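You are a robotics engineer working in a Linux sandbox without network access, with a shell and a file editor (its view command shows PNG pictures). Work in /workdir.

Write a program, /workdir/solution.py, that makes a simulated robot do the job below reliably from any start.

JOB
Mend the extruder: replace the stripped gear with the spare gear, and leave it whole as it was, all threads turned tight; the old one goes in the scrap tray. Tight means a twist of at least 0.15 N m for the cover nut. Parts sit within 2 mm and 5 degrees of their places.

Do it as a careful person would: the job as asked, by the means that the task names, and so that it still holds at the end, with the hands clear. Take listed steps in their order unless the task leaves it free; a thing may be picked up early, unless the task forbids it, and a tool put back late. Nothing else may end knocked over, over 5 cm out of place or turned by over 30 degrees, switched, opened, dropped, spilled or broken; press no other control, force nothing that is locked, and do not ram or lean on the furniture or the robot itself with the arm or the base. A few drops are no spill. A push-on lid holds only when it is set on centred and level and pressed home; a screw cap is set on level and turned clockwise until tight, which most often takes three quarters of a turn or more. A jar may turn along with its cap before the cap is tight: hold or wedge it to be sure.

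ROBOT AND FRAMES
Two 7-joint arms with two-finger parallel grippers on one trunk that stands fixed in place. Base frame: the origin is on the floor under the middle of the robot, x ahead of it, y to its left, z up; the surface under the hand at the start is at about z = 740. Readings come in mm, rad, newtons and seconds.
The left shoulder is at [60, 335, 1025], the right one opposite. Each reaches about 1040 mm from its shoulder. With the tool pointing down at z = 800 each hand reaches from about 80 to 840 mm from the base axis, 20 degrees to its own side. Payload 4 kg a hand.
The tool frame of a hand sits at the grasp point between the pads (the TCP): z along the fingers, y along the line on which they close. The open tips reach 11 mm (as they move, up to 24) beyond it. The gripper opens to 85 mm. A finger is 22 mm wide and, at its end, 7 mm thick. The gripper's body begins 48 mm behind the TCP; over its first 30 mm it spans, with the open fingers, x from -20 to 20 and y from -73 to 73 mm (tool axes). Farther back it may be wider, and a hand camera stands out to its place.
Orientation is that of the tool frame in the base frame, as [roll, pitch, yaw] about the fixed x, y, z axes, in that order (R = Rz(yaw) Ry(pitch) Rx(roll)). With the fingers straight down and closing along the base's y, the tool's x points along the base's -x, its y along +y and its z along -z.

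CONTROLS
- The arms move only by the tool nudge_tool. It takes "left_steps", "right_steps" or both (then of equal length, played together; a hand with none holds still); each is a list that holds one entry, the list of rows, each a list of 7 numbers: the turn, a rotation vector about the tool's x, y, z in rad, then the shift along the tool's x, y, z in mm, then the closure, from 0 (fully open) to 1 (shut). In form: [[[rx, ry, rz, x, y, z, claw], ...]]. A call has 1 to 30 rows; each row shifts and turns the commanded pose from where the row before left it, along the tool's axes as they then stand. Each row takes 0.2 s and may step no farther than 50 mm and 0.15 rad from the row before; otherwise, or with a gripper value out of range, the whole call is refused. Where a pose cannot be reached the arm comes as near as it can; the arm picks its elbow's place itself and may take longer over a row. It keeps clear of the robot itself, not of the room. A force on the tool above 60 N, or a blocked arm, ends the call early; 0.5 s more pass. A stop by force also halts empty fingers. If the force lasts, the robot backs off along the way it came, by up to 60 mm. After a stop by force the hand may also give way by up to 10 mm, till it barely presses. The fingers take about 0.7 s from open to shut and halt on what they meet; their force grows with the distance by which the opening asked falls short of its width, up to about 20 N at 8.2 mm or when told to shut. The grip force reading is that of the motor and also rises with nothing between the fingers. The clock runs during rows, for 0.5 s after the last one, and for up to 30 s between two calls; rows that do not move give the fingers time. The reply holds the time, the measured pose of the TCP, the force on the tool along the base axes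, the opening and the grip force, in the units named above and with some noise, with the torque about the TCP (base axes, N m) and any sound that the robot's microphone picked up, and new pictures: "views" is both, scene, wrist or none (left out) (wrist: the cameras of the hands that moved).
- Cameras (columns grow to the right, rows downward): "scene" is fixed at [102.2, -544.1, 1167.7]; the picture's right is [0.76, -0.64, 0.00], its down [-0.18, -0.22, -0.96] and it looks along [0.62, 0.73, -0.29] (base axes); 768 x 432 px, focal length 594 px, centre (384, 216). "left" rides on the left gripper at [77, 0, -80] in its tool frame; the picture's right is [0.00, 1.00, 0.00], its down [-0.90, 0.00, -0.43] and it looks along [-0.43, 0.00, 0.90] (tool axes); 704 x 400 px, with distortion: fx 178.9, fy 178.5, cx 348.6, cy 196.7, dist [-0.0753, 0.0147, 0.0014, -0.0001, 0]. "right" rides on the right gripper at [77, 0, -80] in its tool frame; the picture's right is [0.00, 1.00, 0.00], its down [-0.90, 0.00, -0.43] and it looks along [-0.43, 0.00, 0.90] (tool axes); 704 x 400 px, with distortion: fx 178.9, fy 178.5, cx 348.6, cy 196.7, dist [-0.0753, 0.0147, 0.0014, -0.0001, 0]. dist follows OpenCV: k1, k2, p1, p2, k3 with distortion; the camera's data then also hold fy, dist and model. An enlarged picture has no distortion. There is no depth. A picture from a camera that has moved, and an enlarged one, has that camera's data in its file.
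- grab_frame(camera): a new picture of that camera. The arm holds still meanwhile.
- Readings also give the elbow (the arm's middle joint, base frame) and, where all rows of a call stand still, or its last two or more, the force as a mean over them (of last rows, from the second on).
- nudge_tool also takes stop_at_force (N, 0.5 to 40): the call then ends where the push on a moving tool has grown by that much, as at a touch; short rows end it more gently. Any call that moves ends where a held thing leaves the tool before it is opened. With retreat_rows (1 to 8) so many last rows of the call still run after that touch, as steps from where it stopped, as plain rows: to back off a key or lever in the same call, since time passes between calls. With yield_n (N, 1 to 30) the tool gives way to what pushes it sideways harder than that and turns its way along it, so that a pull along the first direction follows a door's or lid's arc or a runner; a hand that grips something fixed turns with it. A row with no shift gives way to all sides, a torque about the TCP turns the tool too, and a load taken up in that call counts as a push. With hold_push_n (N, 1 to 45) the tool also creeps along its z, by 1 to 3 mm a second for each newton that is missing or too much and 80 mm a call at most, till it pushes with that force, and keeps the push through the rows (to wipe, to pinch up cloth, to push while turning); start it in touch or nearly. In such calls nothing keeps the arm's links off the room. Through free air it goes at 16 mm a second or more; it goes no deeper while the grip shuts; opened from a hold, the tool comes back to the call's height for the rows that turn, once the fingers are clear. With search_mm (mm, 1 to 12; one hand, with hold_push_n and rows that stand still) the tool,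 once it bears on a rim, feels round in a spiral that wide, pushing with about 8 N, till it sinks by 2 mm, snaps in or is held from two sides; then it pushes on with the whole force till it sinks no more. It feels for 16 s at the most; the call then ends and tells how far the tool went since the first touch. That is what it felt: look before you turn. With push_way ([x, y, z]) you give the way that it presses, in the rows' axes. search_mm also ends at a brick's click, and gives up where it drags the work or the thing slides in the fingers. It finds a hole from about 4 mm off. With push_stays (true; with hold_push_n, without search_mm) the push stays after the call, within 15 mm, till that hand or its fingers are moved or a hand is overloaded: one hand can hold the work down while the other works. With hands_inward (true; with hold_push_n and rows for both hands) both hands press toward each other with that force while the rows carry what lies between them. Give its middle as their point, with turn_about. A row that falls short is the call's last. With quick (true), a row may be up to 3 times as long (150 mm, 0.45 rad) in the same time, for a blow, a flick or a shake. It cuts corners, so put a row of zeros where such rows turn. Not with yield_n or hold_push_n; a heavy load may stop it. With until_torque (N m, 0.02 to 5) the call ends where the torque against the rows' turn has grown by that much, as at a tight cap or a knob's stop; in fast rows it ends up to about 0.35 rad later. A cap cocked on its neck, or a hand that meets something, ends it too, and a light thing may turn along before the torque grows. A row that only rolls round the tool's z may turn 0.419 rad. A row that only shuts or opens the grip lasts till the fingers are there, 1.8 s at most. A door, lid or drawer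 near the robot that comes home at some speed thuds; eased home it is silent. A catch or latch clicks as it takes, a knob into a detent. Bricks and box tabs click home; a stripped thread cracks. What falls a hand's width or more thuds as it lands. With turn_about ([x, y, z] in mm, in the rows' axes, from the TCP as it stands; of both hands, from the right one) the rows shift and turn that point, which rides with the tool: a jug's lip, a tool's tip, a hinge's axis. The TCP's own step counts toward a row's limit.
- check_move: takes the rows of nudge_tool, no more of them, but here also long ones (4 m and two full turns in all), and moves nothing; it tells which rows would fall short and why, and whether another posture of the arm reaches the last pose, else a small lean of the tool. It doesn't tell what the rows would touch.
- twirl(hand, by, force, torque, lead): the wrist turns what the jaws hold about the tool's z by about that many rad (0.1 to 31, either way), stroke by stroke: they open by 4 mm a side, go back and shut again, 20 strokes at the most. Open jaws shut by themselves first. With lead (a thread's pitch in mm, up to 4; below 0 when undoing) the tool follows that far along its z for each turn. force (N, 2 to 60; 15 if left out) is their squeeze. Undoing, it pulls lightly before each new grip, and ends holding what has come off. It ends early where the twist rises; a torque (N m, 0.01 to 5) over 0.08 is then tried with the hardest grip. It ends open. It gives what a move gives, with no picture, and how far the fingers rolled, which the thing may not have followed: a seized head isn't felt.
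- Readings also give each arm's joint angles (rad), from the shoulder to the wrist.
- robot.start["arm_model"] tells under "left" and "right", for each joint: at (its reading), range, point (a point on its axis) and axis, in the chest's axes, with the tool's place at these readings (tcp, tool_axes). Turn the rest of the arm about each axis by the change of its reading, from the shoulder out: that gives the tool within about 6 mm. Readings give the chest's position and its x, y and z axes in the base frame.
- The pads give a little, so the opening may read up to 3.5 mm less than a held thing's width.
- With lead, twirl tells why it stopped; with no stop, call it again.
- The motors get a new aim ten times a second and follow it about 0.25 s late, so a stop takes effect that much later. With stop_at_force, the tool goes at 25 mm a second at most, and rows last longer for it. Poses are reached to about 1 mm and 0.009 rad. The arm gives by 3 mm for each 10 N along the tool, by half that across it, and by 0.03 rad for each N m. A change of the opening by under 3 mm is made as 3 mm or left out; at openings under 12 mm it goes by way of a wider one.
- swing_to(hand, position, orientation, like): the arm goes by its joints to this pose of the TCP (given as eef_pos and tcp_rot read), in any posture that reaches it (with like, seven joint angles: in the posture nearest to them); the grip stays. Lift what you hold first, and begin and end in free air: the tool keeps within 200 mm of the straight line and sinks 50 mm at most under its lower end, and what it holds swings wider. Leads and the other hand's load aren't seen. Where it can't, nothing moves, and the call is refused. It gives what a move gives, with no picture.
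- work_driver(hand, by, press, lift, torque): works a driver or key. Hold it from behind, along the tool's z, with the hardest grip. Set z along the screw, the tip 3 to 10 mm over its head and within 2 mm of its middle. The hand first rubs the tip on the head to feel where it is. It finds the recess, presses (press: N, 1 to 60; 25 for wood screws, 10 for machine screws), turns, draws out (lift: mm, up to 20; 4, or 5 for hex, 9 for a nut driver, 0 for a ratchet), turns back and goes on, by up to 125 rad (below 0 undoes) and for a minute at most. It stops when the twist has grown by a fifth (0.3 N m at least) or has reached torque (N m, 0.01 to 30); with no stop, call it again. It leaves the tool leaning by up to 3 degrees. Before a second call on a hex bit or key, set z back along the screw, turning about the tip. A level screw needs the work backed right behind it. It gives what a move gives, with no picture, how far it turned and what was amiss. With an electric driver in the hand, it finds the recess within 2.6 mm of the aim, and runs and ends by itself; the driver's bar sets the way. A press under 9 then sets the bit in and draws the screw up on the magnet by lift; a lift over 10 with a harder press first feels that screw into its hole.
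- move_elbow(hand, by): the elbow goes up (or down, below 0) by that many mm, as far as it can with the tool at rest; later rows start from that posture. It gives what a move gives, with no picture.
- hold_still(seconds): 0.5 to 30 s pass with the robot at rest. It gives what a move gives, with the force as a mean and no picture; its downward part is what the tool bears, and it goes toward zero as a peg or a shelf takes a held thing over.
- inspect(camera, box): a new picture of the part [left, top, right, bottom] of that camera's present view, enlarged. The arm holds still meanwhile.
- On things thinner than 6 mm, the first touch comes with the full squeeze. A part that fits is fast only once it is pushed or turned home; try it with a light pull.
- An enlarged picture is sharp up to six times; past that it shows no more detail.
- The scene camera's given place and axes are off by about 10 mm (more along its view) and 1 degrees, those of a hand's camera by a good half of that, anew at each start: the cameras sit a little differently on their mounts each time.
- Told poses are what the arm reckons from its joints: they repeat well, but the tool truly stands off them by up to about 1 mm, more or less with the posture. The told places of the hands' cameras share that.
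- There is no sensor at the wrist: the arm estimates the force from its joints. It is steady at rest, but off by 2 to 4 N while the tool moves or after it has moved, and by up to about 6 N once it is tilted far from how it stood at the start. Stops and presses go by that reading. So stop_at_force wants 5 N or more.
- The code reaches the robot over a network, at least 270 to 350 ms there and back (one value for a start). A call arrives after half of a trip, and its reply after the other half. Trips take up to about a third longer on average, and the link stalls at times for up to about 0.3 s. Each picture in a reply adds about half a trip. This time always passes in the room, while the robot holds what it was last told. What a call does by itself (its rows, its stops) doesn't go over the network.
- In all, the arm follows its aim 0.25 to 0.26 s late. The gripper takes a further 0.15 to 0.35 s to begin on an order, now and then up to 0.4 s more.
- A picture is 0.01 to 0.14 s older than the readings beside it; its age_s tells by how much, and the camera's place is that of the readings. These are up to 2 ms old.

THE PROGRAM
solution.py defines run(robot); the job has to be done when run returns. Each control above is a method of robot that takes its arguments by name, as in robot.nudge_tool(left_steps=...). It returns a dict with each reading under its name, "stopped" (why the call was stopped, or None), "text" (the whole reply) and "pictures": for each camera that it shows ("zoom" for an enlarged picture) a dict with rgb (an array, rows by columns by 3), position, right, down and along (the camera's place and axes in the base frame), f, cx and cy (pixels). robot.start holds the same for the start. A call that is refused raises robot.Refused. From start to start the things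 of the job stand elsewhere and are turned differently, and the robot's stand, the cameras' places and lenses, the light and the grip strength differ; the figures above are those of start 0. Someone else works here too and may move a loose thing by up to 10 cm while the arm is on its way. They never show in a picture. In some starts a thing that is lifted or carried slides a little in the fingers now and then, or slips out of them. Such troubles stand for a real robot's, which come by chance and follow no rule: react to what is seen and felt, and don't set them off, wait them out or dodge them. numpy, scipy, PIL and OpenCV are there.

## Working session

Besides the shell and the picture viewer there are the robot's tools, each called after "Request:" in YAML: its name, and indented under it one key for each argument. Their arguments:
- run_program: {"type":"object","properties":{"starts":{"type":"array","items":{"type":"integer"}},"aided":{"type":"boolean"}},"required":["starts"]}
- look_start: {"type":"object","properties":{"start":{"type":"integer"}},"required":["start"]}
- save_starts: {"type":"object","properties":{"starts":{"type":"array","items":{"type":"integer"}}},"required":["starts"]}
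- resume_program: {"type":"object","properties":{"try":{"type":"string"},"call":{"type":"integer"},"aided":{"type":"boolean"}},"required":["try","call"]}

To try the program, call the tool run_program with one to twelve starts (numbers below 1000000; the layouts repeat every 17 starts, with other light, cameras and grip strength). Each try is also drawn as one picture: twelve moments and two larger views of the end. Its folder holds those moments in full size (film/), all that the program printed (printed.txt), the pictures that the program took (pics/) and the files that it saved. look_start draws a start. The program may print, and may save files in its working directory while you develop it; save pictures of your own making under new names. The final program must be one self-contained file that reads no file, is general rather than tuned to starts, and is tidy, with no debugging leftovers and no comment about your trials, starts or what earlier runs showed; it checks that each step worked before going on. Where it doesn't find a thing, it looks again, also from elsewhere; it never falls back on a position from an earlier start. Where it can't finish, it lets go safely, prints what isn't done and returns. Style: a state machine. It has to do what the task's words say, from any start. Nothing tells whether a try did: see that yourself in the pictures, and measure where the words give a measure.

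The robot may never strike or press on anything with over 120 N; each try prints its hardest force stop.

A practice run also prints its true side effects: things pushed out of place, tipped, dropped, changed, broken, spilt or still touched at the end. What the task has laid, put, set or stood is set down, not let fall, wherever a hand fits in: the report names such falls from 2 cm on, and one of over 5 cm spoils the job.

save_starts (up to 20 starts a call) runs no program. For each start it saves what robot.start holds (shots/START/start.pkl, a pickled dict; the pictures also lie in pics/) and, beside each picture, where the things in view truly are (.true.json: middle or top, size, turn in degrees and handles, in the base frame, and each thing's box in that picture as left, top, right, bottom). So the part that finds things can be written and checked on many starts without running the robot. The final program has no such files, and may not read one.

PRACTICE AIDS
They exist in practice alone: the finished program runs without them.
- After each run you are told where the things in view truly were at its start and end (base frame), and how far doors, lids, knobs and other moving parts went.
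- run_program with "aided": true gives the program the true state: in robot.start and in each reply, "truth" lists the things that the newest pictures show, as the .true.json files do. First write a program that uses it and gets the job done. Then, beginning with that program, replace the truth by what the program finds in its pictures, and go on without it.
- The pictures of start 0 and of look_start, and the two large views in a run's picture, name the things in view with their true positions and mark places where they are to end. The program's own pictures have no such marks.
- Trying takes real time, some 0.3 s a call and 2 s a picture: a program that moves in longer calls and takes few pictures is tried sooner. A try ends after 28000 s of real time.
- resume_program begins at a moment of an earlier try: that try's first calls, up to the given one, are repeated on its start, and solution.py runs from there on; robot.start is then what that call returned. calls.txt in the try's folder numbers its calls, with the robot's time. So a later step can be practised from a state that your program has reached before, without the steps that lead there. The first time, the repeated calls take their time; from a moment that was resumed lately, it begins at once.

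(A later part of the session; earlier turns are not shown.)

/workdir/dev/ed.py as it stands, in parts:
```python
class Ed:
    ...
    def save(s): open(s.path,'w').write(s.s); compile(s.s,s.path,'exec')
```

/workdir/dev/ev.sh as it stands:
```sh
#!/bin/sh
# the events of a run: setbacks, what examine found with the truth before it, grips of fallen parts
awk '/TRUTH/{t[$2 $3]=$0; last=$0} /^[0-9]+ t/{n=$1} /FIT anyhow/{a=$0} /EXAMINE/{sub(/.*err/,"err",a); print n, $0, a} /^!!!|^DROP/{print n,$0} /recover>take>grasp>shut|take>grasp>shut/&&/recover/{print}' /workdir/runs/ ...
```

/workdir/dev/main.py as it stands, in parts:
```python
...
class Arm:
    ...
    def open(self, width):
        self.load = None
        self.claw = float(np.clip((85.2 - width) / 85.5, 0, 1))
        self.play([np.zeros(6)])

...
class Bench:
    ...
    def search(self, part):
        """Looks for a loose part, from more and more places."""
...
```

Request:
run_program:
  starts: [34,35,36,37,38,39]

```text
start 34: the program ran to its end; ended at 1284 s after 368 calls; force stops 0; side effects: none; picture: runs/033_start34/film.png
truly, at the start (base frame, mm): spare gear middle [706.0, -97.0, 759.0], turned -147.0 degrees; extruder cover middle [631.0, 23.0, 825.0], turned -90.0 degrees; cover nut middle [631.0, 68.0, 837.0], turned -90.0 degrees; cover nut middle [631.0, -22.0, 837.0], turned -90.0 degrees; stripped gear middle [631.0, 13.0, 808.0], turned -84.0 degrees; scrap tray top [594.0, 160.0, 744.0], turned -10.0 degrees; scrap tray middle [594.0, 160.0, 749.0], turned 170.0 degrees; yellow fuse middle [605.0, -274.0, 756.0], turned -90.0 degrees; red fuse middle [605.0, -319.0, 756.0], turned -90.0 degrees; blue motor driver middle [657.0, -274.0, 759.0],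 turned -90.0 degrees; wireless module middle [605.0, -364.0, 754.0], turned -90.0 degrees; gold motor driver middle [657.0, -319.0, 759.0], turned -90.0 degrees; blue motor driver middle [657.0, -364.0, 759.0], turned -90.0 degrees
truly, at the end (base frame, mm): spare gear middle [631.0, 13.0, 808.0], turned -144.0 degrees; extruder cover middle [631.0, 23.0, 825.0], turned -91.0 degrees; cover nut middle [631.0, 68.0, 837.0], turned 61.0 degrees; cover nut middle [631.0, -21.0, 837.0], turned -117.0 degrees; stripped gear middle [594.0, 160.0, 763.0], turned -100.0 degrees; scrap tray top [594.0, 160.0, 744.0], turned -10.0 degrees; red fuse middle [605.0, -319.0, 756.0], turned -90.0 degrees; yellow fuse middle [605.0, -274.0, 756.0], turned -90.0 degrees; wireless module middle [605.0, -364.0, 754.0], turned -90.0 degrees; scrap tray middle [594.0, 160.0, 749.0], turned 170.0 degrees; gold motor driver middle [657.0, -319.0, 759.0], turned -90.0 degrees; blue motor driver middle [657.0, -274.0, 759.0], turned -90.0 degrees; blue motor driver middle [657.0, -364.0, 759.0], turned -90.0 degrees; blue motor driver middle [657.0, -409.0, 759.0], turned -90.0 degrees
fit_gear: the spare gear is not where it was
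The extruder is mended.
clock 1284.0 calls 368 pics 71 cpu 29

start 35: the program ran to its end; ended at 1215 s after 353 calls; force stops 0; side effects: none; picture: runs/033_start35/film.png
truly, at the start (base frame, mm): spare gear middle [605.0, -216.0, 759.0], turned 43.0 degrees; extruder cover middle [581.0, -77.0, 825.0], turned -90.0 degrees; cover nut middle [581.0, -32.0, 837.0], turned -90.0 degrees; cover nut middle [581.0, -122.0, 837.0], turned -90.0 degrees; stripped gear middle [581.0, -87.0, 808.0], turned -84.0 degrees; scrap tray top [561.0, 58.0, 744.0], turned 88.0 degrees; scrap tray middle [561.0, 58.0, 749.0], turned -92.0 degrees; blue motor driver middle [607.0, -374.0, 759.0], turned -90.0 degrees; gold motor driver middle [607.0, -419.0, 759.0], turned -90.0 degrees; wireless module middle [555.0, -464.0, 754.0], turned -90.0 degrees
truly, at the end (base frame, mm): spare gear middle [581.0, -86.0, 808.0], turned 36.0 degrees; extruder cover middle [581.0, -77.0, 825.0], turned -90.0 degrees; cover nut middle [581.0, -32.0, 837.0], turned -117.0 degrees; cover nut middle [581.0, -122.0, 837.0], turned -118.0 degrees; stripped gear middle [561.0, 57.0, 763.0], turned -103.0 degrees; scrap tray top [561.0, 58.0, 744.0], turned 88.0 degrees; red fuse middle [555.0, -419.0, 756.0], turned -90.0 degrees; blue motor driver middle [607.0, -374.0, 759.0], turned -90.0 degrees; wireless module middle [555.0, -464.0, 754.0], turned -90.0 degrees; gold motor driver middle [607.0, -419.0, 759.0], turned -90.0 degrees; blue motor driver middle [607.0, -464.0, 759.0], turned -90.0 degrees; blue motor driver middle [607.0, -509.0, 759.0], turned -90.0 degrees; scrap tray middle [561.0, 58.0, 749.0], turned -92.0 degrees
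fit_cover: the cover is not where it was
The extruder is mended.
clock 1214.4 calls 353 pics 69 cpu 30

start 36: the program ran to its end; ended at 1233 s after 339 calls; force stops 0; side effects: none; picture: runs/033_start36/film.png
truly, at the start (base frame, mm): spare gear middle [706.0, -243.0, 759.0], turned 172.0 degrees; extruder cover middle [631.0, -127.0, 825.0], turned -90.0 degrees; cover nut middle [631.0, -82.0, 837.0], turned -90.0 degrees; cover nut middle [631.0, -172.0, 837.0], turned -90.0 degrees; stripped gear middle [631.0, -137.0, 808.0], turned -84.0 degrees; scrap tray top [631.0, 89.0, 744.0], turned 90.0 degrees; blue motor driver middle [657.0, -424.0, 759.0], turned -90.0 degrees; wireless module middle [605.0, -514.0, 754.0], turned -90.0 degrees; gold motor driver middle [657.0, -469.0, 759.0], turned -90.0 degrees; blue motor driver middle [657.0, -514.0, 759.0], turned -90.0 degrees; blue motor driver middle [657.0, -559.0, 759.0], turned -90.0 degrees; scrap tray middle [631.0, 89.0, 749.0], turned -90.0 degrees
truly, at the end (base frame, mm): spare gear middle [631.0, -137.0, 808.0], turned 156.0 degrees; extruder cover middle [631.0, -126.0, 825.0], turned -90.0 degrees; cover nut middle [631.0, -82.0, 837.0], turned -119.0 degrees; cover nut middle [631.0, -172.0, 837.0], turned -120.0 degrees; stripped gear middle [632.0, 89.0, 763.0], turned -48.0 degrees; scrap tray top [631.0, 89.0, 744.0], turned 90.0 degrees; blue motor driver middle [657.0, -424.0, 759.0], turned -90.0 degrees; wireless module middle [605.0, -514.0, 754.0], turned -90.0 degrees; gold motor driver middle [657.0, -469.0, 759.0], turned -90.0 degrees; scrap tray middle [631.0, 89.0, 749.0], turned -90.0 degrees; blue motor driver middle [657.0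, -514.0, 759.0], turned -90.0 degrees
The extruder is mended.
clock 1232.3 calls 339 pics 65 cpu 21

start 37: the program ran to its end; ended at 1332 s after 402 calls; force stops 0; side effects: none; picture: runs/033_start37/film.png
truly, at the start (base frame, mm): spare gear middle [665.0, 32.0, 759.0], turned -109.0 degrees; extruder cover middle [681.0, -76.0, 825.0], turned -90.0 degrees; cover nut middle [681.0, -31.0, 837.0], turned -90.0 degrees; cover nut middle [681.0, -121.0, 837.0], turned -90.0 degrees; stripped gear middle [681.0, -86.0, 808.0], turned -84.0 degrees; scrap tray top [681.0, 139.0, 744.0], turned 90.0 degrees; scrap tray middle [681.0, 139.0, 749.0], turned -90.0 degrees; yellow fuse middle [655.0, -374.0, 756.0], turned -90.0 degrees
truly, at the end (base frame, mm): spare gear middle [681.0, -87.0, 808.0], turned -109.0 degrees; extruder cover middle [682.0, -77.0, 825.0], turned -90.0 degrees; cover nut middle [681.0, -31.0, 837.0], turned 153.0 degrees; cover nut middle [681.0, -121.0, 837.0], turned -117.0 degrees; stripped gear middle [680.0, 138.0, 763.0], turned -168.0 degrees; scrap tray top [681.0, 139.0, 744.0], turned 90.0 degrees; yellow fuse middle [655.0, -374.0, 756.0], turned -90.0 degrees; red fuse middle [655.0, -419.0, 756.0], turned -90.0 degrees; wireless module middle [655.0, -464.0, 754.0], turned -90.0 degrees; blue motor driver middle [707.0, -374.0, 759.0], turned -90.0 degrees; gold motor driver middle [707.0, -419.0, 759.0], turned -90.0 degrees; scrap tray middle [681.0, 139.0, 749.0], turned -90.0 degrees; blue motor driver middle [707.0, -464.0, 759.0], turned -90.0 degrees
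unscrew: the cover nut does not stand where it was set down
The extruder is mended.
clock 1331.8 calls 402 pics 75 cpu 32

start 38: the program ran to its end; ended at 1300 s after 389 calls; force stops 0; side effects: none; picture: runs/033_start38/film.png
truly, at the start (base frame, mm): spare gear middle [790.0, -192.0, 759.0], turned 173.0 degrees; extruder cover middle [681.0, -26.0, 825.0], turned -90.0 degrees; cover nut middle [681.0, 19.0, 837.0], turned -90.0 degrees; cover nut middle [681.0, -71.0, 837.0], turned -90.0 degrees; stripped gear middle [681.0, -36.0, 808.0], turned -84.0 degrees; scrap tray top [725.0, 103.0, 744.0], turned -64.0 degrees; yellow fuse middle [655.0, -324.0, 756.0], turned -90.0 degrees; red fuse middle [655.0, -369.0, 756.0], turned -90.0 degrees; wireless module middle [655.0, -414.0, 754.0], turned -90.0 degrees; blue motor driver middle [707.0, -324.0, 759.0], turned -90.0 degrees; gold motor driver middle [707.0, -369.0, 759.0], turned -90.0 degrees; blue motor driver middle [707.0, -414.0, 759.0], turned -90.0 degrees; blue motor driver middle [707.0, -459.0, 759.0], turned -90.0 degrees; scrap tray middle [725.0, 103.0, 749.0], turned 116.0 degrees
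truly, at the end (base frame, mm): spare gear middle [681.0, -36.0, 808.0], turned 179.0 degrees; extruder cover middle [681.0, -26.0, 825.0], turned -90.0 degrees; cover nut middle [681.0, 19.0, 837.0], turned 52.0 degrees; cover nut middle [681.0, -71.0, 837.0], turned -127.0 degrees; stripped gear middle [727.0, 104.0, 763.0], turned -93.0 degrees; scrap tray top [725.0, 103.0, 744.0], turned -64.0 degrees; yellow fuse middle [655.0, -324.0, 756.0], turned -90.0 degrees; red fuse middle [655.0, -369.0, 756.0], turned -90.0 degrees; wireless module middle [655.0, -414.0, 754.0], turned -90.0 degrees; blue motor driver middle [707.0, -324.0, 759.0], turned -90.0 degrees; gold motor driver middle [707.0, -369.0, 759.0], turned -90.0 degrees; blue motor driver middle [707.0, -414.0, 759.0], turned -90.0 degrees; blue motor driver middle [707.0, -459.0, 759.0], turned -90.0 degrees
fit_gear: the spare gear is not where it was
The extruder is mended.
clock 1299.5 calls 389 pics 74 cpu 30

start 39: the program ran to its end; ended at 1238 s after 356 calls; force stops 0; side effects: none; picture: runs/033_start39/film.png
truly, at the start (base frame, mm): spare gear middle [707.0, -247.0, 759.0], turned -8.0 degrees; extruder cover middle [631.0, -76.0, 825.0], turned -90.0 degrees; cover nut middle [631.0, -31.0, 837.0], turned -90.0 degrees; cover nut middle [631.0, -121.0, 837.0], turned -90.0 degrees; stripped gear middle [631.0, -86.0, 808.0], turned -84.0 degrees; scrap tray top [631.0, 139.0, 744.0], turned 90.0 degrees; yellow fuse middle [605.0, -374.0, 756.0], turned -90.0 degrees; red fuse middle [605.0, -419.0, 756.0], turned -90.0 degrees; blue motor driver middle [657.0, -374.0, 759.0], turned -90.0 degrees; wireless module middle [605.0, -464.0, 754.0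], turned -90.0 degrees; gold motor driver middle [657.0, -419.0, 759.0], turned -90.0 degrees; blue motor driver middle [657.0, -464.0, 759.0], turned -90.0 degrees; scrap tray middle [631.0, 139.0, 749.0], turned -90.0 degrees; blue motor driver middle [657.0, -509.0, 759.0], turned -90.0 degrees
truly, at the end (base frame, mm): spare gear middle [631.0, -86.0, 808.0], turned -24.0 degrees; extruder cover middle [631.0, -76.0, 825.0], turned -90.0 degrees; cover nut middle [631.0, -31.0, 837.0], turned -136.0 degrees; cover nut middle [631.0, -121.0, 837.0], turned -134.0 degrees; stripped gear middle [633.0, 140.0, 763.0], turned -96.0 degrees; scrap tray top [631.0, 139.0, 744.0], turned 90.0 degrees; yellow fuse middle [605.0, -374.0, 756.0], turned -90.0 degrees; red fuse middle [605.0, -419.0, 756.0], turned -90.0 degrees; wireless module middle [605.0, -464.0, 754.0], turned -90.0 degrees; blue motor driver middle [657.0, -374.0, 759.0], turned -90.0 degrees; gold motor driver middle [657.0, -419.0, 759.0], turned -90.0 degrees; scrap tray middle [631.0, 139.0, 749.0], turned -90.0 degrees; blue motor driver middle [657.0, -464.0, 759.0], turned -90.0 degrees; blue motor driver middle [657.0, -509.0, 759.0], turned -90.0 degrees
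The extruder is mended.
clock 1237.5 calls 356 pics 67 cpu 21
```

```bash
cd /workdir/dev; for s in 34 35 37 38; do echo == $s; grep -n -B4 -A3 '^!!!' ../runs/033_start$s/log.txt | cut -c1-210; ./ev.sh 033_start$s; done; grep -h NUT ../runs/033_start37/log.txt | tr '\n' ';' | sed 's/   NUT//g'
```

```text
== 34
127-161 t646 r fit_gear>put_home>take>reach_for>travel>move  [705.6, -96.3, 883.9] y-0.68 F [-0.9, 1.8, 0.8] Tz -0.08 w 27.8 0.0  
128-   163 FIT measure spare gear q0.89 [706.2 -97.4 760. ] y-3.3 l0.0 moved [ 0.5 -0.2  0.1] 
129-164 t650 r fit_gear>put_home>take>reach_for>move  [706.5, -98.2, 819.1] y-0.68 F [1.0, 1.0, -0.1] Tz 0.07 w 27.8 0.0  
130-   166 FIT measure spare gear q0.10 [ 710.7 -101.6  760.3] y-2.8 l0.0 moved [ 4.5 -4.2  0.3] 
131:!!! SETBACK the spare gear is not where it was
132-167 t653 r let_go>rise>move  [706.2, -97.4, 884.1] y-0.68 F [0.2, 1.5, 0.7] Tz -0.17 w 27.8 0.0  
133-=== RECOVER after call 167
134-168 t655 r recover>find_again>search>travel>move  [721.6, -103.0, 940.0] y-0.30 F [0.7, 0.9, 0.1] Tz -0.12 w 27.8 0.1  
164 ! the spare gear is not where it was
180 EXAMINE spare gear True [ 722.3 -150.2 760.2] y-75.3 l0.1 up 1.00 182 FIT anyhow spare gear q0.88 [ 722.3 -150.2 760.2] y-75.3 l0.1 moved [ 1.8 6.
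== 35
153-   188 FIT measure cover q0.65 [418.5 -80.  745.5] y-90.6 l0.0 moved [0.5 0.  0.2] 
154-189 t675 r fit_cover>put_home>take>reach_for>move  [418.4, -79.7, 800.5] y-1.58 F [-0.2, -0.8, 0.4] Tz 0.1 w 41.7 0.0  
155-   191 FIT measure cover q0.08 [414.9 -77.9 745.6] y84.1 l0.0 moved [-3.6  2.1 -0.1] 
156-   191 FIT measure cover q0.07 [416.2 -76.2 745.6] y-92.3 l0.0 moved [-2.3  3.9 -0.1] 
157:!!! SETBACK the cover is not where it was
158-192 t678 r let_go>rise>move  [418.8, -79.4, 885.0] y-1.58 F [2.4, -0.4, 0.9] Tz -0.05 w 41.7 0.0  
159-=== RECOVER after call 192
160-193 t681 r recover>find_again>search>travel>move  [448.7, -79.8, 939.2] y-0.30 F [-0.9, -1.3, 1.2] Tz 0.0 w 41.7 0.0  
189 ! the cover is not where it was
== 37
72-100 t555 r unscrew>twirl_off>park>set_down>feel {'stop_at_force': 6} [563.8, 50.1, 772.7] y-0.53 F [1.0, 0.7, 0.7] Tz 0.02 w 21.6 25.5 stopped in row 6 (right hand): the force on the tool changed by as much 
73-101 t557 r unscrew>twirl_off>park>set_down>release>open  [563.9, 50.1, 772.7] y-0.53 F [1.3, 0.9, 0.1] Tz 0.01 w 38.8 0.1  
74-102 t558 r unscrew>twirl_off>park>set_down>release>move  [563.5, 50.8, 802.6] y-0.53 F [1.7, -0.2, -0.7] Tz -0.14 w 38.8 0.0  
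75-   104 FIT measure cover nut q0.33 [555.6  55.4 750.4] y-30.0 l0.0 moved [-8.4  5.4  0.7] 
76:!!! SETBACK the cover nut does not stand where it was set down
77-105 t562 r let_go>rise>move  [563.5, 50.2, 885.0] y-0.53 F [0.5, 0.3, 0.1] Tz -0.06 w 38.8 0.2  
78-=== RECOVER after call 105
79-106 t563 r recover>find_again>search>travel>move  [593.9, 50.6, 939.5] y-0.30 F [-0.3, -0.8, 0.3] Tz 0.02 w 38.4 0.1  
102 ! the cover nut does not stand where it was set down
118 EXAMINE cover nut True [554.8 55.5 752.2] y149.3 l89.0 up -0.02 120 FIT anyhow cover nut q0.69 [548.9 30.8 707.5] y-31.4 l82.3 moved [ -0.4 -7.3 -
135 t611 l recover>take>grasp>shut [546.5, 60.9, 766.0] y2.61 F [1.4, -0.3, 3.5] Tz 0.11 w 21.6 26.2 
158 EXAMINE cover nut True [480.3 155.8 749.9] y1.6 l1.5 up 1.00 160 FIT anyhow cover nut q0.69 [480.2 156. 748. ] y73.5 l1.4 moved [-0.7 1.6 -3.6] 
== 38
131-166 t656 r fit_gear>put_home>take>reach_for>travel>move  [787.3, -190.1, 885.3] y-0.13 F [0.5, 2.1, 0.2] Tz 0.03 w 28.5 0.0  
132-   168 FIT measure spare gear q0.90 [ 789.8 -191.9  759.6] y-7.0 l0.0 moved [ 0.4 -1.2  0.3] 
133-169 t660 r fit_gear>put_home>take>reach_for>move  [787.7, -192.0, 819.3] y-0.12 F [-0.2, 2.0, 2.0] Tz 0.14 w 28.5 0.0  
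134-   171 FIT measure spare gear q0.01 [ 788.4 -195.3  759.5] y-6.4 l0.0 moved [-1.4 -3.4 -0.1] 
135:!!! SETBACK the spare gear is not where it was
136-172 t663 r let_go>rise>move  [787.5, -191.5, 885.1] y-0.12 F [-0.4, 2.0, 2.1] Tz -0.07 w 28.5 0.0  
137-=== RECOVER after call 172
138-173 t664 r recover>find_again>search>travel>move  [789.9, -196.8, 940.8] y-0.31 F [0.4, 4.0, 0.0] Tz -0.24 w 28.5 0.0  
169 ! the spare gear is not where it was
185 EXAMINE spare gear True [ 773.3 -256.3 760.1] y-69.4 l23.3 up 0.92 187 FIT anyhow spare gear q0.47 [ 773.5 -261.3 752.9] y-110.7 l19.3 moved [ 2.9
 height 4.7 ribs 1.0; height 2.0 ribs -8.8; height 0.2 ribs -9.1; height -0.3 ribs -0.0; height -0.5 ribs 0.6; height -0.8 ribs 2.1; height -0.7 ribs 2.9; height 4.3 ribs 2.9; height 2.1 ribs 2.4; height 0.0 ribs 11.0; height -0.3 ribs 1.5; height -0.5 ribs 1.7; height -0.5 ribs 3.1; height -0.4 ribs 3.3;
```

View /workdir/runs/033_start37/film.png

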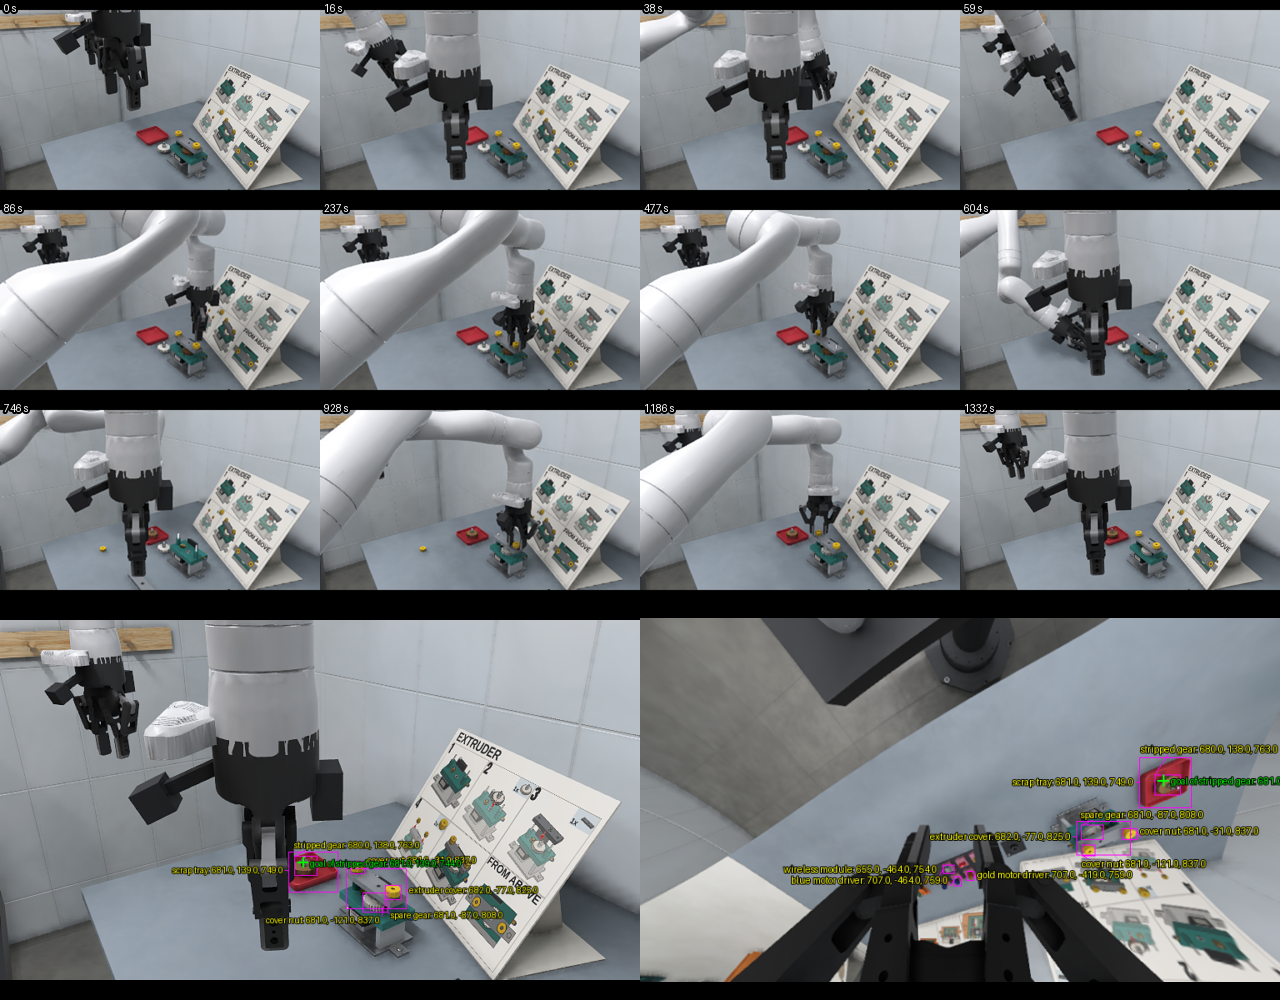

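```bash
cd /workdir/dev; sed -n 48,76p ../runs/033_start37/log.txt | cut -c1-330; grep -h "twirl_off>park>set_down>feel" ../runs/033_*/log.txt | cut -c1-140
```

```text
72 t310 r unscrew>twirl_off>lift>feel {'stop_at_force': 14} [680.7, -121.5, 890.3] y0.16 F [0.9, -0.6, -0.8] Tz -0.05 w 21.6 25.7  
73 t312 r unscrew>twirl_off>park>travel>move  [591.9, -195.0, 885.7] y-0.52 F [2.3, 0.0, 0.0] Tz 0.05 w 21.6 25.4  
74 t313 r unscrew>twirl_off>park>travel>move  [592.2, -193.0, 779.7] y-0.53 F [1.4, 0.3, -0.6] Tz -0.07 w 21.6 25.4  
75 t315 r unscrew>twirl_off>park>set_down>feel {'stop_at_force': 6} [592.4, -194.7, 764.4] y-0.53 F [0.8, -1.1, 3.9] Tz -0.06 w 21.6 26.2  
76 t317 r unscrew>twirl_off>park>set_down>release>open  [592.3, -195.0, 763.1] y-0.53 F [0.8, 0.0, -0.7] Tz -0.05 w 38.4 0.1  
77 t318 r unscrew>twirl_off>park>set_down>release>move  [592.4, -194.6, 793.6] y-0.53 F [0.9, -0.3, -1.2] Tz -0.11 w 38.4 0.1  
   79 FIT measure cover nut q0.86 [ 592.7 -195.4  749.4] y-30.0 l0.0 moved [ 0.7 -1.4 -0.3] 
=== STATE unscrew after call 79
80 t322 r unscrew>reach_for>rise>move  [592.4, -194.6, 884.8] y-0.53 F [1.4, 0.5, -0.2] Tz -0.06 w 38.4 0.0  
81 t323 r unscrew>reach_for>open  [592.3, -194.9, 884.0] y-0.53 F [1.3, 0.5, -0.3] Tz -0.06 w 38.4 0.0  
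82 t325 r unscrew>reach_for>travel>move  [680.6, -31.1, 892.0] y-0.52 F [0.2, 0.3, -1.1] Tz -0.11 w 38.4 0.0  
   84 FIT measure cover nut q0.85 [680.9 -31.5 839.7] y90.0 l0.0 moved [ 0.1 -0.2  0. ] 
85 t328 r unscrew>reach_for>move  [680.6, -32.2, 891.6] y-0.52 F [-0.3, 0.4, -0.4] Tz -0.16 w 38.4 0.0  
   87 FIT measure cover nut q0.86 [680.8 -31.5 839.6] y90.0 l0.0 moved [-0.1  0.  -0.1] 
88 t331 r unscrew>reach_for>lower>move  [680.8, -30.9, 882.2] y-0.53 F [0.8, 0.2, 1.6] Tz -0.04 w 38.4 0.1  
89 t332 r unscrew>reach_for>lower>move  [681.3, -32.4, 880.0] y-0.52 F [0.5, 0.2, 0.8] Tz -0.03 w 38.4 0.1  
90 t335 r unscrew>reach_for>lower>feel {'stop_at_force': 6} [681.2, -30.6, 858.9] y-0.53 F [0.1, -0.9, 1.2] Tz 0.15 w 38.4 0.0  
91 t336 r unscrew>reach_for>lower>feel {'stop_at_force': 6} [680.7, -31.4, 855.6] y-0.52 F [1.2, 0.0, 0.3] Tz 0.14 w 38.4 0.1  
92 t407 r unscrew>twirl_off>twirl {'by': -31.0, 'lead': -0.8, 'force': 25} [680.7, -31.4, 857.1] y0.18 F [0.4, 1.2, -0.1] Tz 0.07 w 32.8 0.0  fingers rolled: -13.265 | strokes: 5
93 t477 r unscrew>twirl_off>twirl {'by': -31.0, 'lead': -0.8, 'force': 25} [681.3, -31.5, 858.6] y0.17 F [0.9, -0.7, 0.3] Tz 0.07 w 32.8 0.1  fingers rolled: -12.566 | strokes: 5
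94 t545 r unscrew>twirl_off>twirl {'by': -31.0, 'lead': -0.8, 'force': 25} [681.2, -31.8, 864.2] y0.16 F [0.2, -0.7, -1.3] Tz 0.01 w 21.6 25.8 it has come off its thread and is still held fingers rolled: -12.566 | strokes: 5 | stopped: it has come off its thread and is still held
97 t550 r unscrew>twirl_off>lift>feel {'stop_at_force': 14} [681.5, -32.3, 890.8] y0.16 F [1.2, -0.8, -1.3] Tz -0.07 w 21.6 26.3  
98 t552 r unscrew>twirl_off>park>travel>move  [563.7, 50.3, 886.3] y-0.52 F [2.3, -0.8, 0.8] Tz -0.05 w 21.6 25.5  
99 t553 r unscrew>twirl_off>park>travel>move  [563.9, 50.2, 780.9] y-0.52 F [0.7, -0.2, 0.1] Tz -0.05 w 21.6 25.7  
100 t555 r unscrew>twirl_off>park>set_down>feel {'stop_at_force': 6} [563.8, 50.1, 772.7] y-0.53 F [1.0, 0.7, 0.7] Tz 0.02 w 21.6 25.5 stopped in row 6 (right hand): the force on the tool changed by as much as was asked; the commanded pose now lies on the row's line, as far along as the tool got 
101 t557 r unscrew>twirl_off>park>set_down>release>open  [563.9, 50.1, 772.7] y-0.53 F [1.3, 0.9, 0.1] Tz 0.01 w 38.8 0.1  
102 t558 r unscrew>twirl_off>park>set_down>release>move  [563.5, 50.8, 802.6] y-0.53 F [1.7, -0.2, -0.7] Tz -0.14 w 38.8 0.0  
   104 FIT measure cover nut q0.33 [555.6  55.4 750.4] y-30.0 l0.0 moved [-8.4  5.4  0.7] 
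!!! SETBACK the cover nut does not stand where it was set down
75 t316 r unscrew>twirl_off>park>set_down>feel {'stop_at_force': 6} [534.3, -105.6, 769.6] y-0.53 F [0.0, 1.0, 1.5] Tz 0.08 w 21.5 23.5 stop
102 t559 l unscrew>twirl_off>park>set_down>feel {'stop_at_force': 6} [456.3, 145.8, 766.5] y0.52 F [1.3, -0.1, 1.6] Tz -0.11 w 21.5 23.1 sto
75 t312 r unscrew>twirl_off>park>set_down>feel {'stop_at_force': 6} [488.5, -202.3, 766.8] y-0.53 F [-1.4, -0.7, 0.3] Tz 0.08 w 21.6 29.0 st
100 t550 r unscrew>twirl_off>park>set_down>feel {'stop_at_force': 6} [424.5, 47.9, 766.9] y-0.52 F [-0.4, 0.7, 1.7] Tz 0.04 w 21.6 29.5 stop
76 t326 r unscrew>twirl_off>park>set_down>feel {'stop_at_force': 6} [540.3, -248.1, 767.5] y-0.53 F [-1.2, -1.4, 0.3] Tz 0.12 w 21.6 30.5 st
101 t567 r unscrew>twirl_off>park>set_down>feel {'stop_at_force': 6} [522.3, -6.4, 768.7] y-0.52 F [-1.0, -1.0, 0.1] Tz 0.17 w 21.6 30.6 sto
75 t315 r unscrew>twirl_off>park>set_down>feel {'stop_at_force': 6} [592.4, -194.7, 764.4] y-0.53 F [0.8, -1.1, 3.9] Tz -0.06 w 21.6 26.2  
100 t555 r unscrew>twirl_off>park>set_down>feel {'stop_at_force': 6} [563.8, 50.1, 772.7] y-0.53 F [1.0, 0.7, 0.7] Tz 0.02 w 21.6 25.5 stopp
78 t315 r unscrew>twirl_off>park>set_down>feel {'stop_at_force': 6} [588.5, -149.3, 768.3] y-0.52 F [0.0, 0.8, 2.1] Tz -0.01 w 21.5 31.7 sto
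105 t557 l unscrew>twirl_off>park>set_down>feel {'stop_at_force': 6} [587.4, 100.0, 767.6] y0.53 F [-1.0, -0.9, 1.0] Tz -0.08 w 21.5 31.6 st
75 t316 r unscrew>twirl_off>park>set_down>feel {'stop_at_force': 6} [538.3, -199.4, 767.5] y-0.53 F [-1.5, 3.4, 0.5] Tz -0.01 w 21.6 39.0 st
100 t556 r unscrew>twirl_off>park>set_down>feel {'stop_at_force': 6} [515.8, 53.9, 767.7] y-0.53 F [0.1, 0.2, 1.5] Tz 0.06 w 21.6 39.4 stopp
```

```bash
cd /workdir/runs/033_start37; sed -n 44,48p log.txt | cut -c1-200; ls pics | head -80 | tr '\n' ' '; ls film; python3 -c "
from PIL import Image
import glob
fs=[glob.glob('pics/%03d*.png'%n) for n in (71,96)]
print(fs)
"
```

```text
66 t97 r unscrew>reach_for>lower>feel {'stop_at_force': 6} [681.1, -121.7, 855.4] y-0.53 F [0.4, -0.5, 0.1] Tz 0.03 w 38.8 0.0  
67 t167 r unscrew>twirl_off>twirl {'by': -31.0, 'lead': -0.8, 'force': 25} [681.0, -121.5, 856.4] y0.16 F [1.2, -0.1, -0.9] Tz -0.02 w 33.6 0.0  fingers rolled: -13.265 | strokes: 5
68 t237 r unscrew>twirl_off>twirl {'by': -31.0, 'lead': -0.8, 'force': 25} [680.7, -121.8, 857.3] y0.16 F [1.1, -0.3, -0.7] Tz -0.08 w 32.3 0.0  fingers rolled: -12.566 | strokes: 5
69 t305 r unscrew>twirl_off>twirl {'by': -31.0, 'lead': -0.8, 'force': 25} [681.0, -121.3, 863.7] y0.16 F [1.4, 0.3, 0.3] Tz -0.07 w 21.6 26.1 it has come off its thread and is still held fingers roll
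72 t310 r unscrew>twirl_off>lift>feel {'stop_at_force': 14} [680.7, -121.5, 890.3] y0.16 F [0.9, -0.6, -0.8] Tz -0.05 w 21.6 25.7  
000_left.json 000_left.png 000_right.json 000_right.png 000_scene.json 000_scene.png 007_zoom.json 007_zoom.png 011_zoom.json 011_zoom.png 015_zoom.json 015_zoom.png 017_zoom.json 017_zoom.png 021_zoom.json 021_zoom.png 025_zoom.json 025_zoom.png 028_zoom.json 028_zoom.png 031_zoom.json 031_zoom.png 034_zoom.json 034_zoom.png 037_zoom.json 037_zoom.png 044_zoom.json 044_zoom.png 047_zoom.json 047_zoom.png 051_zoom.json 051_zoom.png 053_zoom.json 053_zoom.png 057_zoom.json 057_zoom.png 061_zoom.json 061_zoom.png 064_zoom.json 064_zoom.png 068_zoom.json 068_zoom.png 073_zoom.json 073_zoom.png 076_zoom.json 076_zoom.png 089_zoom.json 089_zoom.png 097_zoom.json 097_zoom.png 103_zoom.json 103_zoom.png 106_zoom.json 106_zoom.png 118_zoom.json 118_zoom.png 126_zoom.json 126_zoom.png 130_zoom.json 130_zoom.png 132_zoom.json 132_zoom.png 137_zoom.json 137_zoom.png 143_zoom.json 143_zoom.png 150_zoom.json 150_zoom.png 153_zoom.json 153_zoom.png 172_zoom.json 172_zoom.png 175_zoom.json 175_zoom.png 179_zoom.json 179_zoom.png 185_zoom.json 185_zoom.png 191_zoom.json 191_zoom.png 00_0s.png
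01_16s.png
02_38s.png
03_59s.png
04_86s.png
05_237s.png
06_477s.png
07_604s.png
08_746s.png
09_928s.png
10_1186s.png
11_1332s.png
[[], []]
```

```bash
cd /workdir/runs/033_start37; sed -n 68,80p calls.txt | cut -c1-110; sed -n 96,108p calls.txt | cut -c1-110; python3 -c "
from PIL import Image
ims=[Image.open('pics/%03d_zoom.png'%n) for n in (73,76,97,103)]
print([i.size for i in ims])
W=Image.new('RGB',(1400,800))
for k,i in enumerate(ims): W.paste(i.resize((700,400)),((k%2)*700,(k//2)*400))
W.save('/workdir/dev/m.png')
"
```

```text
68 236.9 s twirl
69 304.8 s twirl
70 306.1 s hold_still
71 306.5 s inspect
72 309.6 s nudge_tool
73 311.6 s nudge_tool
74 313.2 s nudge_tool
75 315.3 s nudge_tool
76 316.8 s nudge_tool
77 318.3 s nudge_tool
78 319.7 s hold_still
79 320.0 s inspect
80 321.9 s nudge_tool
96 546.4 s inspect
97 549.7 s nudge_tool
98 551.7 s nudge_tool
99 553.4 s nudge_tool
100 555.4 s nudge_tool
101 556.9 s nudge_tool
102 558.5 s nudge_tool
103 559.8 s hold_still
104 560.2 s inspect
105 562.0 s nudge_tool
106 563.4 s nudge_tool
107 564.7 s hold_still
108 565.1 s inspect
[(704, 397), (704, 397), (704, 397), (704, 397)]
```

View /workdir/dev/m.png

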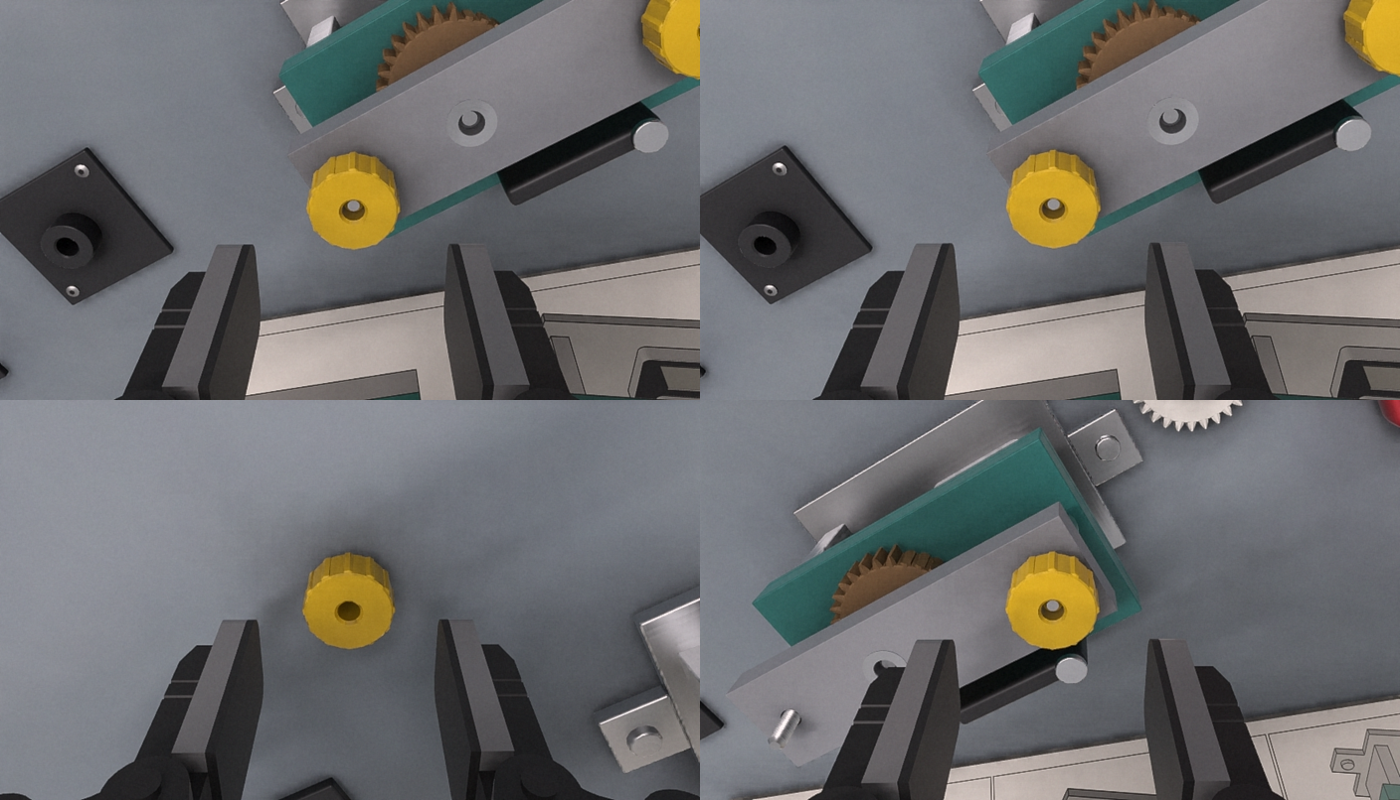

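```bash
cd /workdir/dev; python ov.py raw 033_start37 71 96 104 108
```

```text
(no output)
```

View /workdir/dev/m.png

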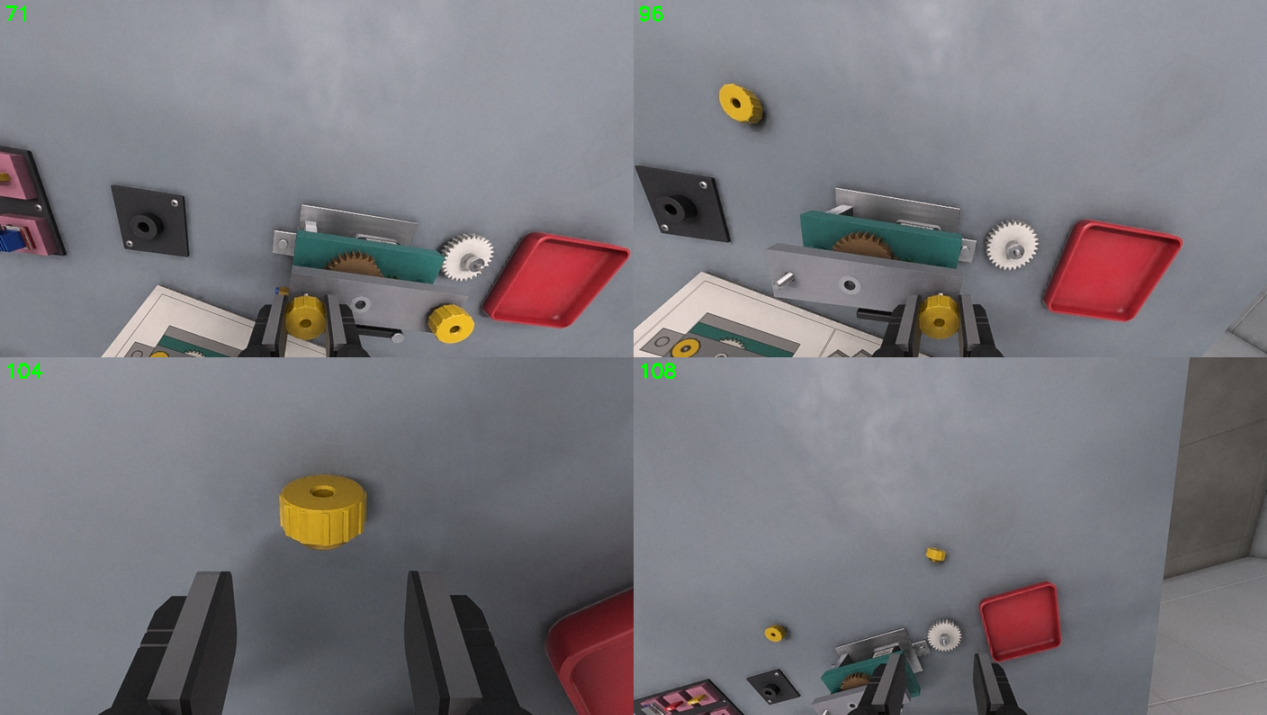

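```bash
cd /workdir/runs; grep -H "FIT check_grip" 02[0-9]_*/log.txt 03*/log.txt | sed 's/log.txt: *//; s/FIT check_grip//' | awk '{print}' | cut -c1-130 | grep -v "022_\|021_" | head -120
```

```text
033_start34/201  spare gear q0.76 [632.2  14.1 828.2] y-71.6 l0.4 moved [-0.2  0.3 -0.6] 
033_start34/227  cover q0.88 [631.7  24.  861.2] y90.0 l0.5 moved [-0.   0.4  0.9] 
033_start34/255  cover nut q0.59 [631.7 -21.1 864.9] y-30.0 l0.1 moved [ 0.1 -0.2  0.1] 
033_start34/320  cover nut q0.65 [631.   68.7 865.3] y29.9 l0.1 moved [ 0.2 -0.  -0.1] 
033_start35/176  spare gear q0.75 [581.4 -85.8 829.1] y-0.2 l0.2 moved [ 0.1 -0.1 -0.4] 
033_start35/215  cover q0.78 [581.6 -76.4 859.7] y89.9 l0.5 moved [-0.1  0.4  0.2] 
033_start35/242  cover nut q0.59 [ 581.4 -122.1  864.3] y-30.0 l0.3 moved [ 0.  -0.2 -0.4] 
033_start35/306  cover nut q0.60 [581.5 -31.4 866.7] y-30.2 l0.6 moved [ 0.1 -0.1  0.8] 
033_start36/175  spare gear q0.73 [ 630.7 -135.9  829. ] y-11.7 l0.9 moved [-0.1  0.  -0.8] 
033_start36/201  cover q0.83 [ 630.2 -125.8  860. ] y90.6 l0.2 moved [-0.1  0.3 -0.1] 
033_start36/228  cover nut q0.71 [ 631.5 -171.4  865. ] y-30.0 l0.0 moved [ 0.2 -0.2 -0.5] 
033_start36/292  cover nut q0.71 [630.3 -81.7 864.7] y-30.0 l0.1 moved [ 0.1 -0.1 -0.3] 
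033_start37/234  spare gear q0.70 [681.3 -87.5 827.2] y0.1 l1.2 moved [ 0.5 -0.4 -1.9] 
033_start37/260  cover q0.80 [680.3 -74.8 859.6] y90.1 l0.7 moved [-0.1  1.1  0.2] 
033_start37/287  cover nut q0.61 [ 680.9 -122.   864.7] y-30.0 l0.2 moved [ 0.1 -0.  -0.7] 
033_start37/352  cover nut q0.58 [680.7 -31.7 864.2] y-0.1 l0.3 moved [ 0.2  0.1 -0.1] 
033_start38/206  spare gear q0.67 [682.6 -36.3 828.8] y-58.1 l0.9 moved [ 1.4 -0.6 -0.6] 
033_start38/233  cover q0.77 [681.1 -26.  859.9] y90.2 l0.7 moved [-0.   0.   0.3] 
033_start38/260  cover nut q0.54 [681.  -71.  864.7] y-30.0 l0.1 moved [ 0.1 -0.  -0.1] 
033_start38/333  cover nut q0.62 [680.1  19.2 864.9] y29.7 l0.2 moved [0.  0.3 0.4] 
033_start39/176  spare gear q0.74 [632.1 -86.4 829.1] y-11.4 l0.8 moved [ 0.2 -0.2 -0. ] 
033_start39/202  cover q0.79 [630.4 -75.9 859.9] y90.3 l0.2 moved [-0.   0.2  0.2] 
033_start39/229  cover nut q0.71 [ 631.4 -121.7  866.2] y-29.9 l0.2 moved [ 0.2 -0.1  0.8] 
033_start39/301  cover nut q0.71 [631.2 -30.9 864.3] y-30.0 l0.1 moved [-0. -0. -0.] 
```

```bash
cd /workdir/runs; ls; grep -H "FIT check_grip" 0[01]*/log.txt 02*/log.txt 2>/dev/null | sed 's/log.txt: *//; s/FIT check_grip//' | python3 -c "
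import sys,re
for l in sys.stdin:
    m=re.search(r'q([\d.]+).* l([\d.]+) moved \[([^\]]+)\]',l)
    q,lean=float(m[1]),float(m[2]); mv=[float(x) for x in m[3].split()]
    if q<0.5 or lean>2 or max(map(abs,mv))>1.5: print(l.strip()[:170])
"; grep -H "set_down>feel" 0[01]*/log.txt 02*/log.txt | grep twirl_off | sed 's/.*\[\([^]]*\)\] y.* F.*/\1/' | awk -F, '{printf "%s ", $3}'
```

```text
002_start0
003_start0
004_start0
005_start0
006_start0
007_start0
008_start0
009_start0
010_start0
011_start0
012_start0
013_start1
013_start10
013_start12
013_start13
013_start16
013_start2
013_start3
013_start4
013_start5
013_start6
013_start7
013_start8
014_start1
015_start0
015_start1
015_start4
016_start0
016_start1
016_start12
016_start16
016_start2
016_start3
016_start4
016_start6
016_start7
016_start8
017_start0
017_start3
017_start4
017_start7
017_start8
018_start3
019_start3
020_start0
020_start10
020_start11
020_start13
020_start14
020_start15
020_start2
020_start3
020_start5
020_start6
020_start7
020_start9
021_start1
021_start3
021_start4
021_start6
021_start8
021_start9
022_start0
022_start10
022_start11
022_start2
022_start5
022_start7
023_start17
023_start29
023_start30
023_start31
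023_start32
023_start33
024_start1
025_start1
026_start1
027_start1
028_start9
029_start9
030_start9
031_start1
032_start9
033_start34
033_start35
033_start36
033_start37
033_start38
033_start39
015_start0/78  cover nut q0.50 [508.9 -10.8 779.4] y-30.3 l3.3 moved [ 0.6 -0.4 -0.1] err [ 1.9 -0.8 -1.1] tyaw -88.0 ttilt 1.0
015_start0/109  cover nut q0.51 [480.8  65.1 776.3] y30.3 l2.8 moved [ 1.6  1.  -3.3] err [ 0.8  1.1 -1.2] tyaw 89.0 ttilt 1.0
015_start1/78  cover nut q0.53 [ 455.  -116.2  777.3] y-30.0 l1.1 moved [-0.4 -0.  -2.8] err [-0.  -0.2  0.8] tyaw -91.0 ttilt 0.0
015_start4/81  cover nut q0.58 [ 584.3 -147.9  777.2] y-30.3 l2.0 moved [ 0.6 -0.2 -2.3] err [ 0.3  0.1 -0.3] tyaw -90.0 ttilt 1.0
015_start4/112  cover nut q0.46 [588.3  82.3 775.7] y29.9 l1.2 moved [ 0.6  0.3 -3.8] err [ 0.3  0.3 -0.8] tyaw 89.0 ttilt 1.0
016_start0/78  cover nut q0.61 [508.9 -10.3 778. ] y-29.6 l4.9 moved [ 1.2 -0.7 -2.1] err [ 1.9 -1.3 -1.5] tyaw -90.0 ttilt 0.0
016_start1/78  cover nut q0.58 [ 481.5 -192.3  777.7] y-30.0 l3.6 moved [ 1.  -0.7 -1.4] err [ 1.5 -0.3 -1.8] tyaw -89.0 ttilt 1.0
016_start1/107  cover nut q0.60 [460.4 -44.1 774.7] y-30.1 l2.4 moved [ 1.1 -0.8 -4.3] err [ 0.4 -0.1 -0.8] tyaw -90.0 ttilt 1.0
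016_start12/88  cover nut q0.64 [ 585.  -195.5  778.1] y-29.9 l3.5 moved [ 0.9 -0.6 -2.2] err [ 2.   0.5 -1.4] tyaw -90.0 ttilt 1.0
016_start16/88  cover nut q0.76 [453.4 -98.4 775.9] y-30.3 l1.0 moved [ 0.2 -0.4 -3.9] err [ 0.4 -0.4 -0.6] tyaw -89.0 ttilt 0.0
016_start16/117  cover nut q0.74 [478.2  29.2 775.9] y-30.1 l0.4 moved [ 0.3 -0.4 -4.5] err [0.2 0.2 0.4] tyaw -90.0 ttilt 0.0
016_start2/78  cover nut q0.69 [ 520.4 -228.   775.5] y-29.7 l0.9 moved [ 1.  -0.6 -4. ] err [ 0.4  0.  -1. ] tyaw -90.0 ttilt 1.0
016_start2/107  cover nut q0.74 [533.4 -25.2 778.5] y-30.0 l2.3 moved [ 1.  -0.5 -1.9] err [ 0.4 -0.2 -1. ] tyaw -90.0 ttilt 2.0
016_start3/78  cover nut q0.58 [ 582.3 -180.5  777.5] y-30.0 l4.8 moved [ 1.6 -0.8 -0.1] err [ 2.3 -1.5 -3. ] tyaw -89.0 ttilt 1.0
016_start3/107  cover nut q0.58 [569.    0.2 777. ] y-30.0 l3.8 moved [ 1.1 -0.7 -0.9] err [ 1.  -1.8 -2.5] tyaw -89.0 ttilt 1.0
016_start4/82  cover nut q0.77 [ 581.7 -145.7  779.4] y-30.3 l3.3 moved [-0.2  0.2 -1.8] err [ 0.7  0.3 -0.1] tyaw -90.0 ttilt 1.0
016_start4/113  cover nut q0.60 [586.7  77.9 777.1] y30.3 l1.6 moved [ 1.1  0.7 -3. ] err [ 0.7  0.9 -1.4] tyaw 89.0 ttilt 1.0
016_start6/88  cover nut q0.70 [505.8 -90.5 777.1] y-29.8 l1.5 moved [ 0.  -0.2 -2.5] err [-1.2 -0.5  0.6] tyaw -90.0 ttilt 1.0
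016_start7/120  cover nut q0.67 [479.7 174.5 776.1] y30.1 l4.0 moved [ 0.9  0.5 -3.1] err [ 0.7  1.5 -1.4] tyaw 89.0 ttilt 1.0
016_start8/80  cover nut q0.59 [507.2 -73.4 777.6] y-29.7 l3.1 moved [ 1.3 -0.8 -2.4] err [ 0.2 -0.4 -0.9] tyaw -90.0 ttilt 0.0
016_start8/109  cover nut q0.55 [513.3  40.1 776.6] y-30.2 l4.3 moved [ 0.7 -0.4 -3. ] err [ 0.3 -0.9 -0.9] tyaw -90.0 ttilt 1.0
017_start3/171  spare gear q0.80 [680.5 -86.2 823.9] y-68.4 l0.2 moved [-0.1  0.3 -4.2] err [-0.5 -0.2 -0.1] tyaw -176.0 ttilt 0.0
021_start1/302  cover nut q0.60 [581.2 -31.2 866.4] y-29.9 l0.2 moved [-0.1 -0.2  1.8] err [ 0.2 -0.2 -0.1] tyaw -89.0 ttilt 0.0
021_start8/413  cover q0.78 [632.3 -26.1 857.2] y89.9 l1.2 moved [ 0.1 -0.2 -1.9] err [1.3 0.9 1.2] tyaw -90.0 ttilt 1.0
022_start11/243  spare gear q0.72 [629.6  13.5 830. ] y107.2 l10.8 moved [-0.7 -0.9  1.6] err [-0.4  0.5  0. ] tyaw 108.0 ttilt 11.0
022_start5/271  cover nut q0.52 [ 631.8 -122.6  866.7] y-0.5 l0.3 moved [ 0.  -0.5  1.8] err [-1.2  0.4  2.2] tyaw -177.0 ttilt 2.0
 767.6  766.2  763.3  763.3  768.8  766.5  769.7  768.7  768.5  769.0  764.9  768.1  767.0  767.8  768.0  766.3  770.2  767.6 
```

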